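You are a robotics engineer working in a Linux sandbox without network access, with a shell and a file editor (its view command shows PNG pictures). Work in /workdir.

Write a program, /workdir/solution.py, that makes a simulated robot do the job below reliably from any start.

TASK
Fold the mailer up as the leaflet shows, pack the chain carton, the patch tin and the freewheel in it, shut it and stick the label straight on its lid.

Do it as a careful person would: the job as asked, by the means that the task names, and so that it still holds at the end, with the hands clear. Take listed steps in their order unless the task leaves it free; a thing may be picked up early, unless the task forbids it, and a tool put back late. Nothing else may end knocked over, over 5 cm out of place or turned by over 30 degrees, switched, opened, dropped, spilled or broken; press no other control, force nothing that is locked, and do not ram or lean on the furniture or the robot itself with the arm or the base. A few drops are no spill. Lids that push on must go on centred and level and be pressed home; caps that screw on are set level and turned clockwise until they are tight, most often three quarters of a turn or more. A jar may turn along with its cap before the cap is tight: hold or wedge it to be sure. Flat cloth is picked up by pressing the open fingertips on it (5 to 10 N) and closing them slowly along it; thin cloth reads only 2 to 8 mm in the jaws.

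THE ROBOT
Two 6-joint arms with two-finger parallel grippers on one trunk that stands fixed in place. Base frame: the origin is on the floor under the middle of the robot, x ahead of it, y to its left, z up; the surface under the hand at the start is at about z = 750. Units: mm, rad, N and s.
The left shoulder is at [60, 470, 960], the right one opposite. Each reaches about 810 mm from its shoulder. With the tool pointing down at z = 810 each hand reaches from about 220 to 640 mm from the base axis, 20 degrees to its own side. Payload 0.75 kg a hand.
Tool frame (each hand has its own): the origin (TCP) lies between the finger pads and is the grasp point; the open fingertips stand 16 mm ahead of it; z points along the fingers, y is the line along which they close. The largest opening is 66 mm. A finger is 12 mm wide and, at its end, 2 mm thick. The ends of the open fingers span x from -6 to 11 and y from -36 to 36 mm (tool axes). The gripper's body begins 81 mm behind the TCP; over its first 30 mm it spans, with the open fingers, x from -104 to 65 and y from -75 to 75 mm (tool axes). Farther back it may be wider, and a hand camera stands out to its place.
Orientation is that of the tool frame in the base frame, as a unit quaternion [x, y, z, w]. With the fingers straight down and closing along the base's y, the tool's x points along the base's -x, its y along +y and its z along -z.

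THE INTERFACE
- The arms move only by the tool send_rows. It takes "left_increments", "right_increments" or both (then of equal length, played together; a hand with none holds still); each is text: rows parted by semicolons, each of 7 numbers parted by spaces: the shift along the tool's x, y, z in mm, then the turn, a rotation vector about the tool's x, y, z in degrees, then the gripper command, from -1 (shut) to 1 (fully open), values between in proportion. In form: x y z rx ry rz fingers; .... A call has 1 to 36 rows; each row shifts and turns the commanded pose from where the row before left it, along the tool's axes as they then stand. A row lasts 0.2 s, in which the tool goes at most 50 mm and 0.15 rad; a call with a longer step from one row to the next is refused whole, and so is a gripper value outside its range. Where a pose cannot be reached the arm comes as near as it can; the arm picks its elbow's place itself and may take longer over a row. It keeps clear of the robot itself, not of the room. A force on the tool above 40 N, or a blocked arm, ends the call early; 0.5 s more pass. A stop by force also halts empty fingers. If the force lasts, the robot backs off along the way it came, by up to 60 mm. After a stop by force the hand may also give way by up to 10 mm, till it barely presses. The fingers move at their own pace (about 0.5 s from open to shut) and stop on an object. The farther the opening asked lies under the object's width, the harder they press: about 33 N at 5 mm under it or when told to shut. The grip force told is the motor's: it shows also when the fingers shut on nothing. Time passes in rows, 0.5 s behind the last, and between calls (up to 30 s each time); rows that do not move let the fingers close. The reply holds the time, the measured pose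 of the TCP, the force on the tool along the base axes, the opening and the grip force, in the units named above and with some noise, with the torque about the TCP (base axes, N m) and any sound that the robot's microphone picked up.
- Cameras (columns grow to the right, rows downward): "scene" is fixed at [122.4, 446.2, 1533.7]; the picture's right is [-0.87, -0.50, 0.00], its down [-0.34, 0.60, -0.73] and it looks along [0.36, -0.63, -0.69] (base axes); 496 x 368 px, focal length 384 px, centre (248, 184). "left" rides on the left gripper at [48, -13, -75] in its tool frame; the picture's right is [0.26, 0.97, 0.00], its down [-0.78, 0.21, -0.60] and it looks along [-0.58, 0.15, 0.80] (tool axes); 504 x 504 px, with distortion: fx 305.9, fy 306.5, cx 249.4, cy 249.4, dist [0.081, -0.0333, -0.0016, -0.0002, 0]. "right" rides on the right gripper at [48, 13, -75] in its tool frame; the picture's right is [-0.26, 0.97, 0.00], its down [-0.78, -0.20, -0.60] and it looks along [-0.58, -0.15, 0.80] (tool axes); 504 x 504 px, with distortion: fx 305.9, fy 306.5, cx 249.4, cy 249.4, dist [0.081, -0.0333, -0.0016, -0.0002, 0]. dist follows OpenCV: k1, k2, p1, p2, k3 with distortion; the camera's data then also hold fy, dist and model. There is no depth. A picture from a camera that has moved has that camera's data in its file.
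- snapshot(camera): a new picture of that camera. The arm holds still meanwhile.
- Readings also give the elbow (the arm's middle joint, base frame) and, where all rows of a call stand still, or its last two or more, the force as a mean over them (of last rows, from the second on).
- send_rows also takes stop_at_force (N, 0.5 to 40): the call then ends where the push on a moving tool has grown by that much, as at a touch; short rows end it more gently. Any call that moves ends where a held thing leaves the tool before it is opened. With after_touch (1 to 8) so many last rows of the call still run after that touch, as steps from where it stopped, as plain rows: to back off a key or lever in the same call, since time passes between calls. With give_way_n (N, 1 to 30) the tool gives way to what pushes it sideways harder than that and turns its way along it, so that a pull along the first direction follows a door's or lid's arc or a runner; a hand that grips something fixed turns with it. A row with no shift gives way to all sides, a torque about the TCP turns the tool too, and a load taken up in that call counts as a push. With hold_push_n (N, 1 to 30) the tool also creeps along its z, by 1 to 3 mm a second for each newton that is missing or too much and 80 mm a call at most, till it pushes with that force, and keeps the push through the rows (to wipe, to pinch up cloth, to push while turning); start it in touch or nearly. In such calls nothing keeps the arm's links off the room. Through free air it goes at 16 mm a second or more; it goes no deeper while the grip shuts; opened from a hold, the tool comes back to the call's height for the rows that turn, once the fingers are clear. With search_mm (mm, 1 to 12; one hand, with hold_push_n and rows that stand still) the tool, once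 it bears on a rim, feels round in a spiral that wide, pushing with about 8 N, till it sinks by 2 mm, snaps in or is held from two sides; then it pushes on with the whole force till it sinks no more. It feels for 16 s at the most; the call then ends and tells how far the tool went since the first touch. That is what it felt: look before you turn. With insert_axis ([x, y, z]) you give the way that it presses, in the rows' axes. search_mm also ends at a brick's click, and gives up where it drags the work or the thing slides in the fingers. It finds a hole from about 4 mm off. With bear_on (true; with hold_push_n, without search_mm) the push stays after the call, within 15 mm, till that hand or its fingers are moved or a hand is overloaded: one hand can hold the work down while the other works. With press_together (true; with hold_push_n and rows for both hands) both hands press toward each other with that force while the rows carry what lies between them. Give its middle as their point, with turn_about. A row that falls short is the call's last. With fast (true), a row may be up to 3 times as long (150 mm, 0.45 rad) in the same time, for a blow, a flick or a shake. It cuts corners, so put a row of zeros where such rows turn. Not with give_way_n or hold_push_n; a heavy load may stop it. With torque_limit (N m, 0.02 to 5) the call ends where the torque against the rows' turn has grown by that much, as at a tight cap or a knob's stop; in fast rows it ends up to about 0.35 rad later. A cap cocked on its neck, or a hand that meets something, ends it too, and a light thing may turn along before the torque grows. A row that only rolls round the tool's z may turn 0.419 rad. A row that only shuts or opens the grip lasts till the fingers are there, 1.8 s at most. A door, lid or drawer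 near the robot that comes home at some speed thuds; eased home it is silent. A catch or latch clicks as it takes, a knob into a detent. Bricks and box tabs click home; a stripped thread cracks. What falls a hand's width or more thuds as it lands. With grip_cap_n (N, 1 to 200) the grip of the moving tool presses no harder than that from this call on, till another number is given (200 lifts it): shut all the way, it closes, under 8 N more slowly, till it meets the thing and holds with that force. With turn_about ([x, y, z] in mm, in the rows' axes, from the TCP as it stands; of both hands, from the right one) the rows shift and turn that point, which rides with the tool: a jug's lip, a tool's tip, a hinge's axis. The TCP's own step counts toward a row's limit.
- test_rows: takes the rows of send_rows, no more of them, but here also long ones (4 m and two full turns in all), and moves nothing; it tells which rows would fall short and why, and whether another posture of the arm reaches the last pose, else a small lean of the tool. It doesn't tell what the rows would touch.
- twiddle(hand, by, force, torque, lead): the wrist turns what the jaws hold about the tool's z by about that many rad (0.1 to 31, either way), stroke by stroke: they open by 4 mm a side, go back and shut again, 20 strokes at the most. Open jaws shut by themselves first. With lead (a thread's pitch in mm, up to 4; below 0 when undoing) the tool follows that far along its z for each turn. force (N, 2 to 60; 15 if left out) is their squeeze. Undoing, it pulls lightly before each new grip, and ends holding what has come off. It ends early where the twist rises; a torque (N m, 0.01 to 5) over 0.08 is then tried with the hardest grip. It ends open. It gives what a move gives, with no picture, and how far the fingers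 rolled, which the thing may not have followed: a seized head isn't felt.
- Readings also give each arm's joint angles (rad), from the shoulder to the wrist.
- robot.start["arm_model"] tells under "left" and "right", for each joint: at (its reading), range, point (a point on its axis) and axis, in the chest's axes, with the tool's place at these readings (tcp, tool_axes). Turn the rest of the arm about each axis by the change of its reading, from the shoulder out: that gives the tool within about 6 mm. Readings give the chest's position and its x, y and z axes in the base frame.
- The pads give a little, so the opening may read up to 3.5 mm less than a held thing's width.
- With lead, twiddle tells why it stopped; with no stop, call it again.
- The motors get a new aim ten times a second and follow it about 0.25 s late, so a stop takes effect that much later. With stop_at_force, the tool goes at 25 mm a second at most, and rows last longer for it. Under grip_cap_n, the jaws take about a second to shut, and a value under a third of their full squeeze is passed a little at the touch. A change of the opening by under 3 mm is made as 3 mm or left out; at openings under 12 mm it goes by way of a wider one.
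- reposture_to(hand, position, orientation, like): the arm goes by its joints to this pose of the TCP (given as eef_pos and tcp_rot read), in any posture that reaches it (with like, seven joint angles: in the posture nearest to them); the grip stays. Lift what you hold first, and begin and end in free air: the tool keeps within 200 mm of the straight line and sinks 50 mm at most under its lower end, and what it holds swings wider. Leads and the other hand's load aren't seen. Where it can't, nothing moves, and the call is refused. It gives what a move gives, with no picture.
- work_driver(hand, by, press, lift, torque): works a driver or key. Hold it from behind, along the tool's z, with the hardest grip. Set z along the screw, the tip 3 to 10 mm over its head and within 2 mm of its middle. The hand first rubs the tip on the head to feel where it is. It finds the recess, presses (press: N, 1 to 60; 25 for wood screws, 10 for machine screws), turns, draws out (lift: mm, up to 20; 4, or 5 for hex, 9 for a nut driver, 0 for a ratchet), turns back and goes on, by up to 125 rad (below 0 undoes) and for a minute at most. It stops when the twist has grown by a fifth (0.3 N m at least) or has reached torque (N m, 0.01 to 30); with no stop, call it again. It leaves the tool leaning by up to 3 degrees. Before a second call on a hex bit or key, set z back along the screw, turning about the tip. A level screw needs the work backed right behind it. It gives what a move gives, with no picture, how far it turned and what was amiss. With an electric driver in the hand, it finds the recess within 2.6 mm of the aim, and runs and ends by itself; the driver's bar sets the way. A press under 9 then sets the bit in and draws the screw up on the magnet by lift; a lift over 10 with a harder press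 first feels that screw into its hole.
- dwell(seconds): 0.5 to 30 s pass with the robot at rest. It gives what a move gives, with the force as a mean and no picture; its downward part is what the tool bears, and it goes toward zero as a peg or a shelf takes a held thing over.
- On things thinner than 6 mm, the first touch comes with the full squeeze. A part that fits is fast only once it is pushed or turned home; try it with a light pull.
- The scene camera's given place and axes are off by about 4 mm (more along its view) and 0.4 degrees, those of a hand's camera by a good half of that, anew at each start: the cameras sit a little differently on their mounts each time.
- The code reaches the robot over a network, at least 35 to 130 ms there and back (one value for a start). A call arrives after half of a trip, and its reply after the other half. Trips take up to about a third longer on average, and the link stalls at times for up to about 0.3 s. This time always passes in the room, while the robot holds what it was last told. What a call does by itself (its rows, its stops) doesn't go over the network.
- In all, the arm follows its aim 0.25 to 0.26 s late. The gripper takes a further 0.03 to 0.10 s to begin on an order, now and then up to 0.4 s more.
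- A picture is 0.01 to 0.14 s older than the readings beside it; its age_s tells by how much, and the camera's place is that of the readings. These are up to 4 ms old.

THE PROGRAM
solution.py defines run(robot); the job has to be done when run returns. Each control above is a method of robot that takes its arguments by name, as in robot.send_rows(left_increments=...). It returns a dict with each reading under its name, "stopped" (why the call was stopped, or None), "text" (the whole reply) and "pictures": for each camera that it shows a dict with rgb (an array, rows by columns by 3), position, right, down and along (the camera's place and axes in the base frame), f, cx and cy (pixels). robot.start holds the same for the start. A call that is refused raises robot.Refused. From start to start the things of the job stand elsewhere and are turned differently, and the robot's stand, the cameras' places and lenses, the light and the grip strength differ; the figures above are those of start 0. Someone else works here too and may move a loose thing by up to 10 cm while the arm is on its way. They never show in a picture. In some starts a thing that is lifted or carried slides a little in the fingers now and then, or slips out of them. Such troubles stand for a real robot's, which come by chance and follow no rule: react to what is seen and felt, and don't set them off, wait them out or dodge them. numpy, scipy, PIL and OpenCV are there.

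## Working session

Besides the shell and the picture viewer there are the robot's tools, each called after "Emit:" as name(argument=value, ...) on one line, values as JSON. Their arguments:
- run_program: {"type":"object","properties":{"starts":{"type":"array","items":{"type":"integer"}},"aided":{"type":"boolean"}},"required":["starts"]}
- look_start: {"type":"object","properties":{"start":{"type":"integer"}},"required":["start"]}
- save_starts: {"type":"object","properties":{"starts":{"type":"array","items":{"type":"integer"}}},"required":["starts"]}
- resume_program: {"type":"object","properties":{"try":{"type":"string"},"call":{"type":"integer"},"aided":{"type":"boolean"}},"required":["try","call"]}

Start 0 reads:
clock: 0.0
left_eef_pos: [287.3, 41.0, 1057.8]
left_tcp_rot: [0.0, 1.0, 0.006, -0.003]
left_force: [0.2, 0.1, 0.2]
left_wrist_torque: [0.05, 0.11, 0.0]
left_gripper_width: 66.0
left_grasp_force: 0.1
left_joint angles: [1.084, 0.494, 0.0, 0.869, 0.0, 1.791, 1.084]
left_elbow: [151.0, 297.9, 1195.9]
right_eef_pos: [345.8, -351.9, 1067.1]
right_tcp_rot: [0.003, 1.0, -0.002, -0.004]
right_force: [-0.5, -0.2, -0.6]
right_wrist_torque: [0.03, -0.04, 0.02]
right_gripper_width: 66.0
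right_grasp_force: 0.0
right_joint angles: [0.394, -0.161, 0.0, 1.726, 0.0, 1.583, 0.398]
right_elbow: [69.9, -465.9, 1266.0]
chest position: [0.1, 0.1, 959.9]
chest axes: [[1.0, 0.0, 0.0], [0.0, 1.0, 0.0], [0.0, 0.0, 1.0]]
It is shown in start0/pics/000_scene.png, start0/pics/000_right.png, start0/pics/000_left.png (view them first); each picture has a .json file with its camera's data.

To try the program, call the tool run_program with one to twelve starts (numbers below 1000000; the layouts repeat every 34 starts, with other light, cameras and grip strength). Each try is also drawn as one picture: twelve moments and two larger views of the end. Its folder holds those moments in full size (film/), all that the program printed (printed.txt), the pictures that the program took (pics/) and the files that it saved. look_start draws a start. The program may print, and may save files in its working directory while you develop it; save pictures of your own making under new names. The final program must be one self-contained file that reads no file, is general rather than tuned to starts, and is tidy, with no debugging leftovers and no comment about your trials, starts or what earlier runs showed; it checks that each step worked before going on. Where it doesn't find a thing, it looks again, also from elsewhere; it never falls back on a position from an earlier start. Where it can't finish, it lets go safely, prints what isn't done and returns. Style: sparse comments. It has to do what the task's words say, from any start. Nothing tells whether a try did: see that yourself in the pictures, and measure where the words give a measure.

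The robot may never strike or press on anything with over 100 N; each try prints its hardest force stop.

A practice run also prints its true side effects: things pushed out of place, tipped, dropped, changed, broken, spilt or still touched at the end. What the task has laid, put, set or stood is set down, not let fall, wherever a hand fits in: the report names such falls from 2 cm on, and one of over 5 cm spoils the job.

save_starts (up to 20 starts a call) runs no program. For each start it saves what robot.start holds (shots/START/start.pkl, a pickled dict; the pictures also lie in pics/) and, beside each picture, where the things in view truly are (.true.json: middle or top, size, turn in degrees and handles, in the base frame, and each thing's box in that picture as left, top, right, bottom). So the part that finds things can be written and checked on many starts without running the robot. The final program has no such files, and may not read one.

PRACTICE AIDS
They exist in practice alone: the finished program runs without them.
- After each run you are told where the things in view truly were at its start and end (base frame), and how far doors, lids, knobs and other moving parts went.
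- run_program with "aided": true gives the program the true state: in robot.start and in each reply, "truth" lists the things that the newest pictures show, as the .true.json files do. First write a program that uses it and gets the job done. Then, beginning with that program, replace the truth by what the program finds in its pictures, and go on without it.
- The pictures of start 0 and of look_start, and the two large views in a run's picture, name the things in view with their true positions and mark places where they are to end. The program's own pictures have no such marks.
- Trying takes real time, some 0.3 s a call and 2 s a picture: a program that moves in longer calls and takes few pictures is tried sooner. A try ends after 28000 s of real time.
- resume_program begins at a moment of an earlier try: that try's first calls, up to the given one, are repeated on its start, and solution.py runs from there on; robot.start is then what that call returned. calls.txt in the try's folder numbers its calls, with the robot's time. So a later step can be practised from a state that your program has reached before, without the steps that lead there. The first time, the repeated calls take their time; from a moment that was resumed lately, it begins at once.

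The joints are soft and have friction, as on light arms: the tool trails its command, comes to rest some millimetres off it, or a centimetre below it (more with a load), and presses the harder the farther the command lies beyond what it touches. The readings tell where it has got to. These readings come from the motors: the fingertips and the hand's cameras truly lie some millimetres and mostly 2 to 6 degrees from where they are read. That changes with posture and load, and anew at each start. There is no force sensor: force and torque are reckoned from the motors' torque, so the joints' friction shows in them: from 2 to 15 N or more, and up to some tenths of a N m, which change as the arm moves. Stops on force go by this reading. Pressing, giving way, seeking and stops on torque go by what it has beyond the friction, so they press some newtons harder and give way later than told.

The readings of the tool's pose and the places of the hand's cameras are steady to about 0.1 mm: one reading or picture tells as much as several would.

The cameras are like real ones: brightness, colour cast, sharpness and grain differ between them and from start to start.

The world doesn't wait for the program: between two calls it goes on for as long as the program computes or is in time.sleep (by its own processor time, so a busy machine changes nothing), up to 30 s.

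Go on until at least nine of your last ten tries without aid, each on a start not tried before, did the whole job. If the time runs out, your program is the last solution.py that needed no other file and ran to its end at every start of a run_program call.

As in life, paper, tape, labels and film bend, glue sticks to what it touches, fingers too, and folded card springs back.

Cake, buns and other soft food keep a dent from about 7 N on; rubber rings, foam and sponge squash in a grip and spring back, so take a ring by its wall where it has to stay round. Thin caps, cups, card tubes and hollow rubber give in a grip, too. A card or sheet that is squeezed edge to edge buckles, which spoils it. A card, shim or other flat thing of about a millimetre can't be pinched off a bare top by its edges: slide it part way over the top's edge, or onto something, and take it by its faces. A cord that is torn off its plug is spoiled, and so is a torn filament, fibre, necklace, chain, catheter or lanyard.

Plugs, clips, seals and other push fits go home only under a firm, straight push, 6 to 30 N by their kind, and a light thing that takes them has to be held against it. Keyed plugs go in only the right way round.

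```bash
cd /workdir; ls -laR . | head -50; cat start0/pics/*.json; nproc; free -g; python3 -c "import cv2, scipy, numpy; print(cv2.__version__, scipy.__version__, numpy.__version__)"
```

```text
.:
total 16
drwxr-xr-x  4 agent agent 4096 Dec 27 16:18 .
drwxr-xr-x 22 root  root  4096 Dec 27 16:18 ..
drwxr-xr-x  2 agent agent 4096 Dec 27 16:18 pics
drwxr-xr-x  3 agent agent 4096 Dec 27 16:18 start0

./pics:
total 8
drwxr-xr-x 2 agent agent 4096 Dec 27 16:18 .
drwxr-xr-x 4 agent agent 4096 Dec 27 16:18 ..

./start0:
total 12
drwxr-xr-x 3 agent agent 4096 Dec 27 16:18 .
drwxr-xr-x 4 agent agent 4096 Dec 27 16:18 ..
drwxr-xr-x 2 agent agent 4096 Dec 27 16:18 pics

./start0/pics:
total 1024
drwxr-xr-x 2 agent agent   4096 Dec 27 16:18 .
drwxr-xr-x 3 agent agent   4096 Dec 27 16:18 ..
-rw-r--r-- 1 agent agent    272 Jan  1  1970 000_left.json
-rw-r--r-- 1 agent agent 318643 Jan  1  1970 000_left.png
-rw-r--r-- 1 agent agent    278 Jan  1  1970 000_right.json
-rw-r--r-- 1 agent agent 381976 Jan  1  1970 000_right.png
-rw-r--r-- 1 agent agent    196 Jan  1  1970 000_scene.json
-rw-r--r-- 1 agent agent 321421 Jan  1  1970 000_scene.png
{"position": [239.6, 27.7, 1132.0], "right": [-0.2541, 0.967, 0.0142], "down": [0.7791, 0.196, 0.5956], "along": [0.5732, 0.1625, -0.8032], "f": 305.9, "cx": 249.4, "cy": 249.4, "fy": 306.5, "dist": [0.081, -0.0333, -0.0016, -0.0002, 0], "model": "radial", "age_s": 0.046}{"position": [298.1, -338.6, 1142.5], "right": [0.2624, 0.9649, -0.0043], "down": [0.7778, -0.2088, 0.5928], "along": [0.5712, -0.1588, -0.8053], "f": 305.9, "cx": 249.4, "cy": 249.4, "fy": 306.5, "dist": [0.081, -0.0333, -0.0016, -0.0002, 0], "model": "radial", "age_s": 0.033}{"position": [122.4, 446.2, 1533.7], "right": [-0.8686, -0.4955, 0.0], "down": [-0.3407, 0.5973, -0.726],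 "along": [0.3598, -0.6306, -0.6876], "f": 383.9, "cx": 248.0, "cy": 184.0, "age_s": 0.031}2
               total        used        free      shared  buff/cache   available
Mem:               3           0           3           0           0           3
Swap:              0           0           0
4.12.0 1.16.1 2.3.5
```

View /workdir/start0/pics/000_scene.png

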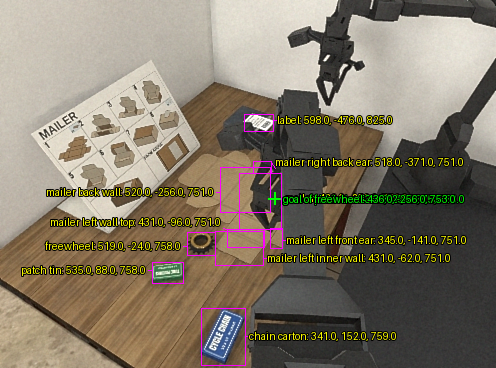

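View /workdir/start0/pics/000_right.png

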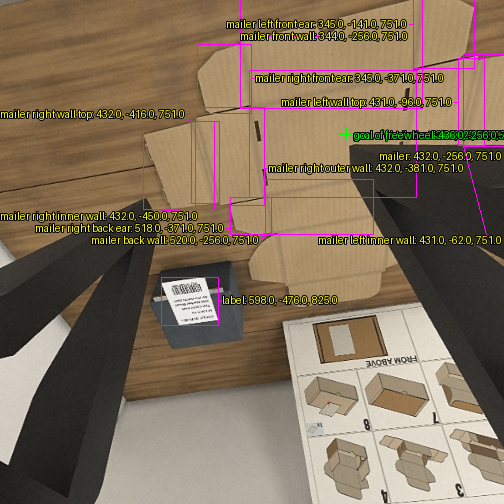

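View /workdir/start0/pics/000_left.png

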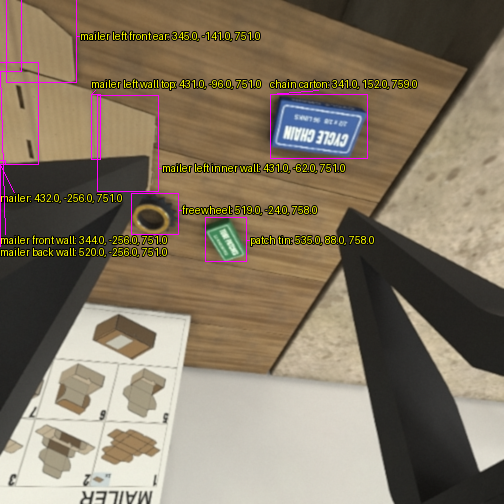

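Emit:
save_starts(starts=[0,1,2,3,4,5,6,7,8,9,10,11,12,13,14,15,16,17,18,19])

```text
shots/0: start.pkl, pics/000_scene.true.json, pics/000_right.true.json, pics/000_left.true.json
shots/1: start.pkl, pics/000_scene.true.json, pics/000_right.true.json, pics/000_left.true.json
shots/2: start.pkl, pics/000_scene.true.json, pics/000_right.true.json, pics/000_left.true.json
shots/3: start.pkl, pics/000_scene.true.json, pics/000_right.true.json, pics/000_left.true.json
shots/4: start.pkl, pics/000_scene.true.json, pics/000_right.true.json, pics/000_left.true.json
shots/5: start.pkl, pics/000_scene.true.json, pics/000_right.true.json, pics/000_left.true.json
shots/6: start.pkl, pics/000_scene.true.json, pics/000_right.true.json, pics/000_left.true.json
shots/7: start.pkl, pics/000_scene.true.json, pics/000_right.true.json, pics/000_left.true.json
shots/8: start.pkl, pics/000_scene.true.json, pics/000_right.true.json, pics/000_left.true.json
shots/9: start.pkl, pics/000_scene.true.json, pics/000_right.true.json, pics/000_left.true.json
shots/10: start.pkl, pics/000_scene.true.json, pics/000_right.true.json, pics/000_left.true.json
shots/11: start.pkl, pics/000_scene.true.json, pics/000_right.true.json, pics/000_left.true.json
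shots/12: start.pkl, pics/000_scene.true.json, pics/000_right.true.json, pics/000_left.true.json
shots/13: start.pkl, pics/000_scene.true.json, pics/000_right.true.json, pics/000_left.true.json
shots/14: start.pkl, pics/000_scene.true.json, pics/000_right.true.json, pics/000_left.true.json
shots/15: start.pkl, pics/000_scene.true.json, pics/000_right.true.json, pics/000_left.true.json
shots/16: start.pkl, pics/000_scene.true.json, pics/000_right.true.json, pics/000_left.true.json
shots/17: start.pkl, pics/000_scene.true.json, pics/000_right.true.json, pics/000_left.true.json
shots/18: start.pkl, pics/000_scene.true.json, pics/000_right.true.json, pics/000_left.true.json
shots/19: start.pkl, pics/000_scene.true.json, pics/000_right.true.json, pics/000_left.true.json
```

Emit:
save_starts(starts=[20,21,22,23,24,25,26,27,28,29,30,31,32,33])

```text
shots/20: start.pkl, pics/000_scene.true.json, pics/000_right.true.json, pics/000_left.true.json
shots/21: start.pkl, pics/000_scene.true.json, pics/000_right.true.json, pics/000_left.true.json
shots/22: start.pkl, pics/000_scene.true.json, pics/000_right.true.json, pics/000_left.true.json
shots/23: start.pkl, pics/000_scene.true.json, pics/000_right.true.json, pics/000_left.true.json
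shots/24: start.pkl, pics/000_scene.true.json, pics/000_right.true.json, pics/000_left.true.json
shots/25: start.pkl, pics/000_scene.true.json, pics/000_right.true.json, pics/000_left.true.json
shots/26: start.pkl, pics/000_scene.true.json, pics/000_right.true.json, pics/000_left.true.json
shots/27: start.pkl, pics/000_scene.true.json, pics/000_right.true.json, pics/000_left.true.json
shots/28: start.pkl, pics/000_scene.true.json, pics/000_right.true.json, pics/000_left.true.json
shots/29: start.pkl, pics/000_scene.true.json, pics/000_right.true.json, pics/000_left.true.json
shots/30: start.pkl, pics/000_scene.true.json, pics/000_right.true.json, pics/000_left.true.json
shots/31: start.pkl, pics/000_scene.true.json, pics/000_right.true.json, pics/000_left.true.json
shots/32: start.pkl, pics/000_scene.true.json, pics/000_right.true.json, pics/000_left.true.json
shots/33: start.pkl, pics/000_scene.true.json, pics/000_right.true.json, pics/000_left.true.json
```

```bash
cd /workdir; ls -R shots/0; cat shots/0/pics/000_scene.true.json; echo; cat shots/0/pics/000_right.true.json; python3 -c "
import pickle
d=pickle.load(open('shots/0/start.pkl','rb'))
for k,v in d.items():
    if k!='pictures': print(k,':',v)
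print({k:{kk:(vv if kk!='rgb' else vv.shape) for kk,vv in v.items()} for k,v in d['pictures'].items()})
"
```

```text
shots/0:
pics
start.pkl

shots/0/pics:
000_left.json
000_left.png
000_left.true.json
000_right.json
000_right.png
000_right.true.json
000_scene.json
000_scene.png
000_scene.true.json
{"time_s": 0.0, "things": [{"name": "mailer", "centre": [432.0, -256.0, 751.0], "size": [186.0, 113.0, 3.0], "yaw": -90.0, "tilt": 0, "foot_top_z": [750.0, 753.0], "box": [239, 173, 281, 229]}, {"name": "chain carton", "centre": [341.0, 152.0, 759.0], "size": [100.0, 52.0, 18.0], "yaw": -83.0, "tilt": 0, "foot_top_z": [750.0, 768.0], "box": [201, 308, 245, 365]}, {"name": "mailer inside", "top": [436.0, -256.0, 753.0], "size": [142.0, 86.0], "yaw": -90.0}, {"name": "patch tin", "centre": [535.0, 88.0, 758.0], "size": [70.0, 40.0, 17.0], "yaw": 38.0, "tilt": 0, "foot_top_z": [750.0, 767.0], "box": [152, 262, 183, 283]}, {"name": "freewheel", "centre": [519.0, -24.0, 758.0], "size": [68.0, 68.0, 17.0], "yaw": 11.0, "tilt": 0, "foot_top_z": [750.0, 767.0], "box": [187, 232, 215, 255]}, {"name": "label", "centre": [598.0, -476.0, 825.0], "size": [60.0, 85.0, 0.0], "yaw": -91.0, "tilt": 0, "foot_top_z": [824.0, 826.0], "box": [244, 114, 273, 131]}, {"name": "mailer right front ear", "centre": [345.0, -371.0, 751.0], "handles": [[349.0, -390.0, 751.0]], "moves": "turns", "axis": [-1.0, 0.0, 0.0], "pivot": [343.0, -346.0, 751.0], "now": -0.0, "shut_open": [90.0, 0.0]}, {"name": "mailer right outer wall", "centre": [432.0, -381.0, 751.0], "moves": "turns", "axis": [-1.0, 0.0, 0.0], "pivot": [432.0, -349.0, 751.0], "now": -0.0, "shut_open": [90.0, 0.0]}, {"name": "mailer front wall", "centre": [344.0, -256.0, 751.0], "moves": "turns", "axis": [0.0, 1.0, 0.0], "pivot": [375.0, -256.0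, 751.0], "now": 0.0, "shut_open": [90.0, 0.0]}, {"name": "mailer right wall top", "centre": [432.0, -416.0, 751.0], "moves": "turns", "axis": [-1.0, 0.0, 0.0], "pivot": [432.0, -412.0, 751.0], "now": 0.0, "shut_open": [90.0, 0.0]}, {"name": "mailer right inner wall", "centre": [432.0, -450.0, 751.0], "handles": [[432.0, -473.0, 751.0]], "moves": "turns", "axis": [-1.0, 0.0, 0.0], "pivot": [432.0, -419.0, 751.0], "now": 0.0, "shut_open": [90.0, 0.0]}, {"name": "mailer left inner wall", "centre": [431.0, -62.0, 751.0], "handles": [[431.0, -38.0, 751.0]], "moves": "turns", "axis": [1.0, 0.0, 0.0], "pivot": [431.0, -93.0, 751.0], "now": 0.0, "shut_open": [90.0, 0.0], "box": [215, 231, 263, 265]}, {"name": "mailer left front ear", "centre": [345.0, -141.0, 751.0], "handles": [[349.0, -121.0, 751.0]], "moves": "turns", "axis": [1.0, 0.0, 0.0], "pivot": [343.0, -166.0, 751.0], "now": -0.0, "shut_open": [90.0, 0.0], "box": [270, 228, 282, 248]}, {"name": "mailer right back ear", "centre": [518.0, -371.0, 751.0], "handles": [[514.0, -390.0, 751.0]], "moves": "turns", "axis": [-1.0, 0.0, 0.0], "pivot": [520.0, -346.0, 751.0], "now": 0.0, "shut_open": [90.0, 0.0], "box": [253, 161, 271, 173]}, {"name": "mailer left wall top", "centre": [431.0, -96.0, 751.0], "moves": "turns", "axis": [1.0, 0.0, 0.0], "pivot": [431.0, -100.0, 751.0], "now": 0.0, "shut_open": [90.0, 0.0], "box": [227, 229, 264, 247]}, {"name": "mailer back wall", "centre": [520.0, -256.0, 751.0], "moves": "turns", "axis": [0.0, -1.0, 0.0], "pivot": [488.0, -256.0, 751.0], "now": -0.0, "shut_open": [90.0, 0.0], "box": [220, 167, 270, 212]}]}
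{"time_s": 0.0, "things": [{"name": "mailer", "centre": [432.0, -256.0, 751.0], "size": [186.0, 113.0, 3.0], "yaw": -90.0, "tilt": 0, "foot_top_z": [750.0, 753.0], "box": [249, 70, 416, 197]}, {"name": "chain carton", "centre": [341.0, 152.0, 759.0], "size": [100.0, 52.0, 18.0], "yaw": -83.0, "tilt": 0, "foot_top_z": [750.0, 768.0]}, {"name": "mailer inside", "top": [436.0, -256.0, 753.0], "size": [142.0, 86.0], "yaw": -90.0}, {"name": "patch tin", "centre": [535.0, 88.0, 758.0], "size": [70.0, 40.0, 17.0], "yaw": 38.0, "tilt": 0, "foot_top_z": [750.0, 767.0]}, {"name": "freewheel", "centre": [519.0, -24.0, 758.0], "size": [68.0, 68.0, 17.0], "yaw": 11.0, "tilt": 0, "foot_top_z": [750.0, 767.0]}, {"name": "label", "centre": [598.0, -476.0, 825.0], "size": [60.0, 85.0, 0.0], "yaw": -91.0, "tilt": 0, "foot_top_z": [824.0, 826.0], "box": [161, 277, 218, 325]}, {"name": "mailer right front ear", "centre": [345.0, -371.0, 751.0], "handles": [[349.0, -390.0, 751.0]], "moves": "turns", "axis": [-1.0, 0.0, 0.0], "pivot": [343.0, -346.0, 751.0], "now": -0.0, "shut_open": [90.0, 0.0], "box": [197, 44, 251, 113]}, {"name": "mailer right outer wall", "centre": [432.0, -381.0, 751.0], "moves": "turns", "axis": [-1.0, 0.0, 0.0], "pivot": [432.0, -349.0, 751.0], "now": -0.0, "shut_open": [90.0, 0.0], "box": [195, 107, 264, 205]}, {"name": "mailer front wall", "centre": [344.0, -256.0, 751.0], "moves": "turns", "axis": [0.0, 1.0, 0.0], "pivot": [375.0, -256.0, 751.0], "now": 0.0, "shut_open": [90.0, 0.0], "box": [240, -3, 422, 108]}, {"name": "mailer right wall top", "centre": [432.0, -416.0, 751.0], "moves": "turns", "axis": [-1.0, 0.0, 0.0], "pivot": [432.0, -412.0, 751.0], "now": 0.0, "shut_open": [90.0, 0.0], "box": [191, 121, 219, 203]}, {"name": "mailer right inner wall", "centre":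 [432.0, -450.0, 751.0], "handles": [[432.0, -473.0, 751.0]], "moves": "turns", "axis": [-1.0, 0.0, 0.0], "pivot": [432.0, -419.0, 751.0], "now": 0.0, "shut_open": [90.0, 0.0], "box": [143, 121, 214, 209]}, {"name": "mailer left inner wall", "centre": [431.0, -62.0, 751.0], "handles": [[431.0, -38.0, 751.0]], "moves": "turns", "axis": [1.0, 0.0, 0.0], "pivot": [431.0, -93.0, 751.0], "now": 0.0, "shut_open": [90.0, 0.0], "box": [463, 54, 509, 146]}, {"name": "mailer left front ear", "centre": [345.0, -141.0, 751.0], "handles": [[349.0, -121.0, 751.0]], "moves": "turns", "axis": [1.0, 0.0, 0.0], "pivot": [343.0, -166.0, 751.0], "now": -0.0, "shut_open": [90.0, 0.0], "box": [413, -5, 474, 68]}, {"name": "mailer right back ear", "centre": [518.0, -371.0, 751.0], "handles": [[514.0, -390.0, 751.0]], "moves": "turns", "axis": [-1.0, 0.0, 0.0], "pivot": [520.0, -346.0, 751.0], "now": 0.0, "shut_open": [90.0, 0.0], "box": [230, 197, 271, 234]}, {"name": "mailer left wall top", "centre": [431.0, -96.0, 751.0], "moves": "turns", "axis": [1.0, 0.0, 0.0], "pivot": [431.0, -100.0, 751.0], "now": 0.0, "shut_open": [90.0, 0.0], "box": [458, 58, 484, 145]}, {"name": "mailer back wall", "centre": [520.0, -256.0, 751.0], "moves": "turns", "axis": [0.0, -1.0, 0.0], "pivot": [488.0, -256.0, 751.0], "now": -0.0, "shut_open": [90.0, 0.0], "box": [265, 179, 373, 234]}]}stopped : None
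text : clock: 0.0
left_eef_pos: [287.3, 41.0, 1057.8]
left_tcp_rot: [0.0, 1.0, 0.006, -0.003]
left_force: [0.2, 0.1, 0.2]
left_wrist_torque: [0.05, 0.11, 0.0]
left_gripper_width: 66.0
left_grasp_force: 0.1
left_joint angles: [1.084, 0.494, 0.0, 0.869, 0.0, 1.791, 1.084]
left_elbow: [151.0, 297.9, 1195.9]
right_eef_pos: [345.8, -351.9, 1067.1]
right_tcp_rot: [0.003, 1.0, -0.002, -0.004]
right_force: [-0.5, -0.2, -0.6]
right_wrist_torque: [0.03, -0.04, 0.02]
right_gripper_width: 66.0
right_grasp_force: 0.0
right_joint angles: [0.394, -0.161, 0.0, 1.726, 0.0, 1.583, 0.398]
right_elbow: [69.9, -465.9, 1266.0]
chest position: [0.1, 0.1, 959.9]
chest axes: [[1.0, 0.0, 0.0], [0.0, 1.0, 0.0], [0.0, 0.0, 1.0]]
clock : 0.0
left_eef_pos : [287.3, 41.0, 1057.8]
left_tcp_rot : [0.0, 1.0, 0.006, -0.003]
left_force : [0.2, 0.1, 0.2]
left_wrist_torque : [0.05, 0.11, 0.0]
left_gripper_width : 66.0
left_grasp_force : 0.1
left_joint angles : [1.084, 0.494, 0.0, 0.869, 0.0, 1.791, 1.084]
left_elbow : [151.0, 297.9, 1195.9]
right_eef_pos : [345.8, -351.9, 1067.1]
right_tcp_rot : [0.003, 1.0, -0.002, -0.004]
right_force : [-0.5, -0.2, -0.6]
right_wrist_torque : [0.03, -0.04, 0.02]
right_gripper_width : 66.0
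right_grasp_force : 0.0
right_joint angles : [0.394, -0.161, 0.0, 1.726, 0.0, 1.583, 0.398]
right_elbow : [69.9, -465.9, 1266.0]
chest position : [0.1, 0.1, 959.9]
chest axes : [[1.0, 0.0, 0.0], [0.0, 1.0, 0.0], [0.0, 0.0, 1.0]]
arm_model : {'left': {'at': [1.08385, 0.49428, 0.0, 0.87005, 0.00035, 1.79141, 1.08333], 'range': [[-3.05433, 3.05433], [-1.81514, 1.22173], [0.0, 0.0], [0.03491, 3.10669], [-3.05433, 3.05433], [-1.8326, 2.19911], [-3.05433, 3.05433]], 'point': [[60.0, 470.0, -48.1], [60.0, 470.0, 0.0], [60.0, 470.0, 0.0], [151.1, 297.9, 235.8], [242.7, 124.9, 276.9], [288.6, 38.4, 297.4], [287.8, 39.7, 192.6]], 'axis': [[0.0, 0.0, -1.0], [0.8837, 0.468, 0.0], [0.0, 0.0, 0.0], [0.8837, 0.468, 0.0], [-0.4581, 0.865, -0.205], [0.8838, 0.4679, -0.0003], [0.0069, -0.0123, 0.9999]], 'slides': [False, False, False, False, False, False, False], 'tcp': [287.3, 40.9, 97.6], 'tool_axes': [[-1.0, -0.0003, 0.0061], [-0.0003, 0.9999, 0.0123], [-0.0061, 0.0123, -0.9999]]}, 'right': {'at': [0.39357, -0.1604, 0.0, 1.72683, -0.00087, 1.58371, 0.39724], 'range': [[-3.05433, 3.05433], [-1.81514, 1.22173], [0.0, 0.0], [0.03491, 3.10669], [-3.05433, 3.05433], [-1.8326, 2.19911], [-3.05433, 3.05433]], 'point': [[60.0, -470.0, -48.0], [60.0, -470.0, 0.0], [60.0, -470.0, 0.0], [70.0, -465.8, 305.7], [254.7, -389.1, 306.5], [347.1, -350.8, 307.0], [346.3, -351.2, 202.2]], 'axis': [[0.0, 0.0, 1.0], [-0.3835, 0.9235, 0.0], [0.0, 0.0, 0.0], [-0.3835, 0.9235, 0.0], [0.9235, 0.3835, 0.0043], [-0.3835, 0.9235, -0.0008], [-0.0076, -0.004, -1.0]], 'slides': [False, False, False, False, False, False, False], 'tcp': [345.7, -351.6, 107.2], 'tool_axes': [[-1.0, 0.0044, 0.0068], [0.0044, 1.0, -0.0041], [-0.0068, -0.004, -1.0]]}}
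{'scene': {'position': array([ 122.4,  446.2, 1533.7]), 'right': array([-0.8686, -0.4955,  0.    ]), 'down': array([-0.3407,  0.5973, -0.726 ]), 'along': array([ 0.3598, -0.6306, -0.6876]), 'f': 383.9, 'cx': 248.0, 'cy': 184.0, 'age_s': 0.031, 'rgb': (368, 496, 3)}, 'right': {'position': array([ 298.1, -338.6, 1142.5]), 'right': array([ 0.2624,  0.9649, -0.0043]), 'down': array([ 0.7778, -0.2088,  0.5928]), 'along': array([ 0.5712, -0.1588, -0.8053]), 'f': 305.9, 'cx': 249.4, 'cy': 249.4, 'fy': 306.5, 'dist': array([ 0.081 , -0.0333, -0.0016, -0.0002,  0.    ]), 'model': 'radial', 'age_s': 0.033, 'rgb': (504, 504, 3)}, 'left': {'position': array([ 239.6,   27.7, 1132. ]), 'right': array([-0.2541,  0.967 ,  0.0142]), 'down': array([0.7791, 0.196 , 0.5956]), 'along': array([ 0.5732,  0.1625, -0.8032]), 'f': 305.9, 'cx': 249.4, 'cy': 249.4, 'fy': 306.5, 'dist': array([ 0.081 , -0.0333, -0.0016, -0.0002,  0.    ]), 'model': 'radial', 'age_s': 0.046, 'rgb': (504, 504, 3)}}
```

```bash
cd /workdir; mkdir -p tmp; python3 -c "
import pickle, cv2, numpy as np
def load(s): return pickle.load(open(f'shots/{s}/start.pkl','rb'))
for k in range(0,3):
    ims=[load(s)['pictures']['scene']['rgb'] for s in range(k*12,min(34,k*12+12))]
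    while len(ims)<12: ims.append(np.zeros_like(ims[0]))
    ims=[cv2.resize(i,(496,368)) for i in ims]
    m=np.vstack([np.hstack(ims[r*4:r*4+4]) for r in range(3)])
    cv2.imwrite(f'tmp/scenes{k}.png',m[:,:,::-1])
d=load(0)
im=d['pictures']['scene']['rgb'][50:230,20:220]
cv2.imwrite('tmp/leaf.png',cv2.resize(im,None,fx=6,fy=6,interpolation=cv2.INTER_CUBIC)[:,:,::-1])
"
python3 -c "
import json
for s in range(34):
    T={}
    for c in ['scene','left','right']:
        for t in json.load(open(f'shots/{s}/pics/000_{c}.true.json'))['things']: T[t['name']]=t
    print(s,' | '.join(f\"{n[:5]} {[int(x) for x in T[n]['centre']]} {[int(x) for x in T[n]['size']]} {int(T[n]['yaw'])}\" for n in T if 'size' in T[n] and 'centre' in T[n]))
"
```

```text
0 maile [432, -256, 751] [186, 113, 3] -90 | chain [341, 152, 759] [100, 52, 18] -83 | patch [535, 88, 758] [70, 40, 17] 38 | freew [519, -24, 758] [68, 68, 17] 11 | label [598, -476, 825] [60, 85, 0] -91
1 maile [314, -102, 751] [186, 113, 3] -92 | chain [556, 174, 759] [100, 52, 18] 26 | patch [273, 184, 758] [70, 40, 17] 103 | freew [395, 204, 758] [68, 68, 17] 118 | label [508, -374, 825] [60, 85, 0] -80
2 maile [324, -147, 751] [186, 113, 3] -121 | chain [341, 189, 759] [100, 52, 18] 117 | patch [461, 279, 758] [70, 40, 17] 153 | freew [591, 78, 758] [68, 68, 17] -110 | label [531, -399, 825] [60, 85, 0] -118
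3 maile [313, -152, 751] [186, 113, 3] -100 | chain [395, 330, 759] [100, 52, 18] 9 | patch [409, 183, 758] [70, 40, 17] 2 | freew [481, 107, 758] [68, 68, 17] -78 | label [481, -437, 825] [60, 85, 0] -127
4 maile [312, -130, 751] [186, 113, 3] -68 | chain [549, 129, 759] [100, 52, 18] -4 | patch [452, 244, 758] [70, 40, 17] -100 | freew [339, 257, 758] [68, 68, 17] 132 | label [544, -439, 825] [60, 85, 0] -117
5 maile [263, -184, 751] [186, 113, 3] -101 | chain [583, 157, 759] [100, 52, 18] -55 | patch [458, 130, 758] [70, 40, 17] -125 | freew [241, 92, 758] [68, 68, 17] 60 | label [386, -462, 825] [60, 85, 0] -100 | label [426, -469, 787] [120, 118, 75] -100
6 maile [386, -155, 751] [186, 113, 3] -93 | chain [546, 124, 759] [100, 52, 18] -148 | patch [636, 251, 758] [70, 40, 17] 63 | freew [388, 163, 758] [68, 68, 17] -174 | label [401, -515, 825] [60, 85, 0] -99
7 maile [320, -212, 751] [186, 113, 3] -122 | chain [524, 204, 759] [100, 52, 18] 116 | patch [577, -25, 758] [70, 40, 17] -35 | freew [402, 127, 758] [68, 68, 17] 2 | label [458, -502, 825] [60, 85, 0] -123
8 maile [315, -92, 751] [186, 113, 3] -117 | chain [488, 200, 759] [100, 52, 18] 58 | patch [517, 66, 758] [70, 40, 17] -30 | freew [320, 163, 758] [68, 68, 17] -63 | label [340, -441, 825] [60, 85, 0] -107
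9 maile [317, -195, 751] [186, 113, 3] -67 | chain [437, 179, 759] [100, 52, 18] 87 | patch [600, 212, 758] [70, 40, 17] 48 | freew [271, 243, 758] [68, 68, 17] 180 | label [492, -417, 825] [60, 85, 0] -124
10 maile [394, -172, 751] [186, 113, 3] -108 | chain [502, 275, 759] [100, 52, 18] 35 | patch [572, 72, 758] [70, 40, 17] -176 | freew [360, 173, 758] [68, 68, 17] -152 | label [541, -463, 825] [60, 85, 0] -59
11 maile [331, -121, 751] [186, 113, 3] -123 | chain [504, 131, 759] [100, 52, 18] 36 | patch [378, 319, 758] [70, 40, 17] -6 | freew [378, 174, 758] [68, 68, 17] -16 | label [430, -452, 825] [60, 85, 0] -61
12 maile [306, -210, 751] [186, 113, 3] -58 | chain [537, 195, 759] [100, 52, 18] -149 | patch [308, 220, 758] [70, 40, 17] -173 | freew [250, 81, 758] [68, 68, 17] -179 | label [311, -612, 825] [60, 85, 0] -70
13 maile [328, -123, 751] [186, 113, 3] -129 | chain [601, 176, 759] [100, 52, 18] 9 | patch [479, 222, 758] [70, 40, 17] -48 | freew [565, 57, 758] [68, 68, 17] 53 | label [590, -471, 825] [60, 85, 0] -57
14 maile [365, -140, 751] [186, 113, 3] -114 | chain [435, 270, 759] [100, 52, 18] 95 | patch [612, 241, 758] [70, 40, 17] -144 | freew [547, 115, 758] [68, 68, 17] -117 | label [473, -450, 825] [60, 85, 0] -87
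15 maile [304, -133, 751] [186, 113, 3] -104 | chain [595, 63, 759] [100, 52, 18] 169 | patch [485, 295, 758] [70, 40, 17] -116 | freew [313, 210, 758] [68, 68, 17] 98 | label [529, -491, 825] [60, 85, 0] -122
16 maile [342, -100, 751] [186, 113, 3] -97 | chain [569, 207, 759] [100, 52, 18] 75 | patch [524, 91, 758] [70, 40, 17] -10 | freew [446, 192, 758] [68, 68, 17] -119 | label [512, -478, 825] [60, 85, 0] -55
17 maile [291, -48, 751] [186, 113, 3] -115 | chain [549, 97, 759] [100, 52, 18] 9 | patch [357, 296, 758] [70, 40, 17] -8 | freew [243, 158, 758] [68, 68, 17] -178 | label [442, -330, 825] [60, 85, 0] -123
18 maile [361, -159, 751] [186, 113, 3] -96 | chain [495, 85, 759] [100, 52, 18] -65 | patch [388, 229, 758] [70, 40, 17] 87 | freew [301, 275, 758] [68, 68, 17] 52 | label [474, -525, 825] [60, 85, 0] -80
19 maile [372, -137, 751] [186, 113, 3] -95 | chain [560, 206, 759] [100, 52, 18] 68 | patch [429, 210, 758] [70, 40, 17] 79 | freew [348, 291, 758] [68, 68, 17] 173
20 maile [297, -173, 751] [186, 113, 3] -96 | chain [317, 125, 759] [100, 52, 18] 59 | patch [428, 145, 758] [70, 40, 17] 95 | freew [351, 249, 758] [68, 68, 17] -139 | label [453, -517, 825] [60, 85, 0] -126
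21 maile [295, -206, 751] [186, 113, 3] -83 | chain [517, 212, 759] [100, 52, 18] 82 | patch [420, 121, 758] [70, 40, 17] 140 | freew [347, 224, 758] [68, 68, 17] -48 | label [374, -526, 825] [60, 85, 0] -119
22 maile [318, -109, 751] [186, 113, 3] -92 | chain [571, 212, 759] [100, 52, 18] -81 | patch [469, 78, 758] [70, 40, 17] 85 | freew [420, 176, 758] [68, 68, 17] 64 | label [428, -481, 825] [60, 85, 0] -72
23 maile [353, -85, 751] [186, 113, 3] -101 | chain [570, 89, 759] [100, 52, 18] -40 | patch [257, 144, 758] [70, 40, 17] -96 | freew [290, 233, 758] [68, 68, 17] -175 | label [588, -486, 825] [60, 85, 0] -78
24 maile [338, -70, 751] [186, 113, 3] -101 | chain [484, 123, 759] [100, 52, 18] 102 | patch [611, 98, 758] [70, 40, 17] -39 | freew [274, 225, 758] [68, 68, 17] 48 | label [397, -486, 825] [60, 85, 0] -76
25 maile [354, -143, 751] [186, 113, 3] -83 | chain [615, 101, 759] [100, 52, 18] -46 | patch [384, 142, 758] [70, 40, 17] -111 | freew [258, 150, 758] [68, 68, 17] -17 | label [488, -413, 825] [60, 85, 0] -84
26 maile [243, -110, 751] [186, 113, 3] -75 | chain [473, 103, 759] [100, 52, 18] -89 | patch [556, 261, 758] [70, 40, 17] 48 | freew [275, 197, 758] [68, 68, 17] -154 | label [509, -356, 825] [60, 85, 0] -112
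27 maile [277, -207, 751] [186, 113, 3] -64 | chain [364, 179, 759] [100, 52, 18] -116 | patch [609, 38, 758] [70, 40, 17] -112 | freew [225, 251, 758] [68, 68, 17] -160 | label [454, -467, 825] [60, 85, 0] -64
28 maile [322, -151, 751] [186, 113, 3] -88 | chain [511, 102, 759] [100, 52, 18] -170 | patch [308, 213, 758] [70, 40, 17] 15 | freew [404, 311, 758] [68, 68, 17] -5 | label [433, -515, 825] [60, 85, 0] -71
29 maile [308, -129, 751] [186, 113, 3] -100 | chain [505, 176, 759] [100, 52, 18] 30 | patch [336, 324, 758] [70, 40, 17] -144 | freew [271, 162, 758] [68, 68, 17] 32 | label [535, -447, 825] [60, 85, 0] -78
30 maile [360, -77, 751] [186, 113, 3] -104 | chain [411, 224, 759] [100, 52, 18] 28 | patch [269, 327, 758] [70, 40, 17] -152 | freew [287, 192, 758] [68, 68, 17] 59 | label [482, -358, 825] [60, 85, 0] -78
31 maile [253, -145, 751] [186, 113, 3] -99 | chain [482, 60, 759] [100, 52, 18] 132 | patch [522, 202, 758] [70, 40, 17] -163 | freew [278, 139, 758] [68, 68, 17] 103 | label [443, -397, 825] [60, 85, 0] -94
32 maile [345, -165, 751] [186, 113, 3] -78 | chain [554, 107, 759] [100, 52, 18] -68 | patch [456, 100, 758] [70, 40, 17] -14 | freew [283, 135, 758] [68, 68, 17] 164 | label [387, -493, 825] [60, 85, 0] -100 | label [427, -500, 787] [120, 118, 75] -100
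33 maile [329, -145, 751] [186, 113, 3] -118 | chain [473, 114, 759] [100, 52, 18] -71 | patch [609, 244, 758] [70, 40, 17] 51 | freew [275, 234, 758] [68, 68, 17] -99 | label [536, -489, 825] [60, 85, 0] -115
```

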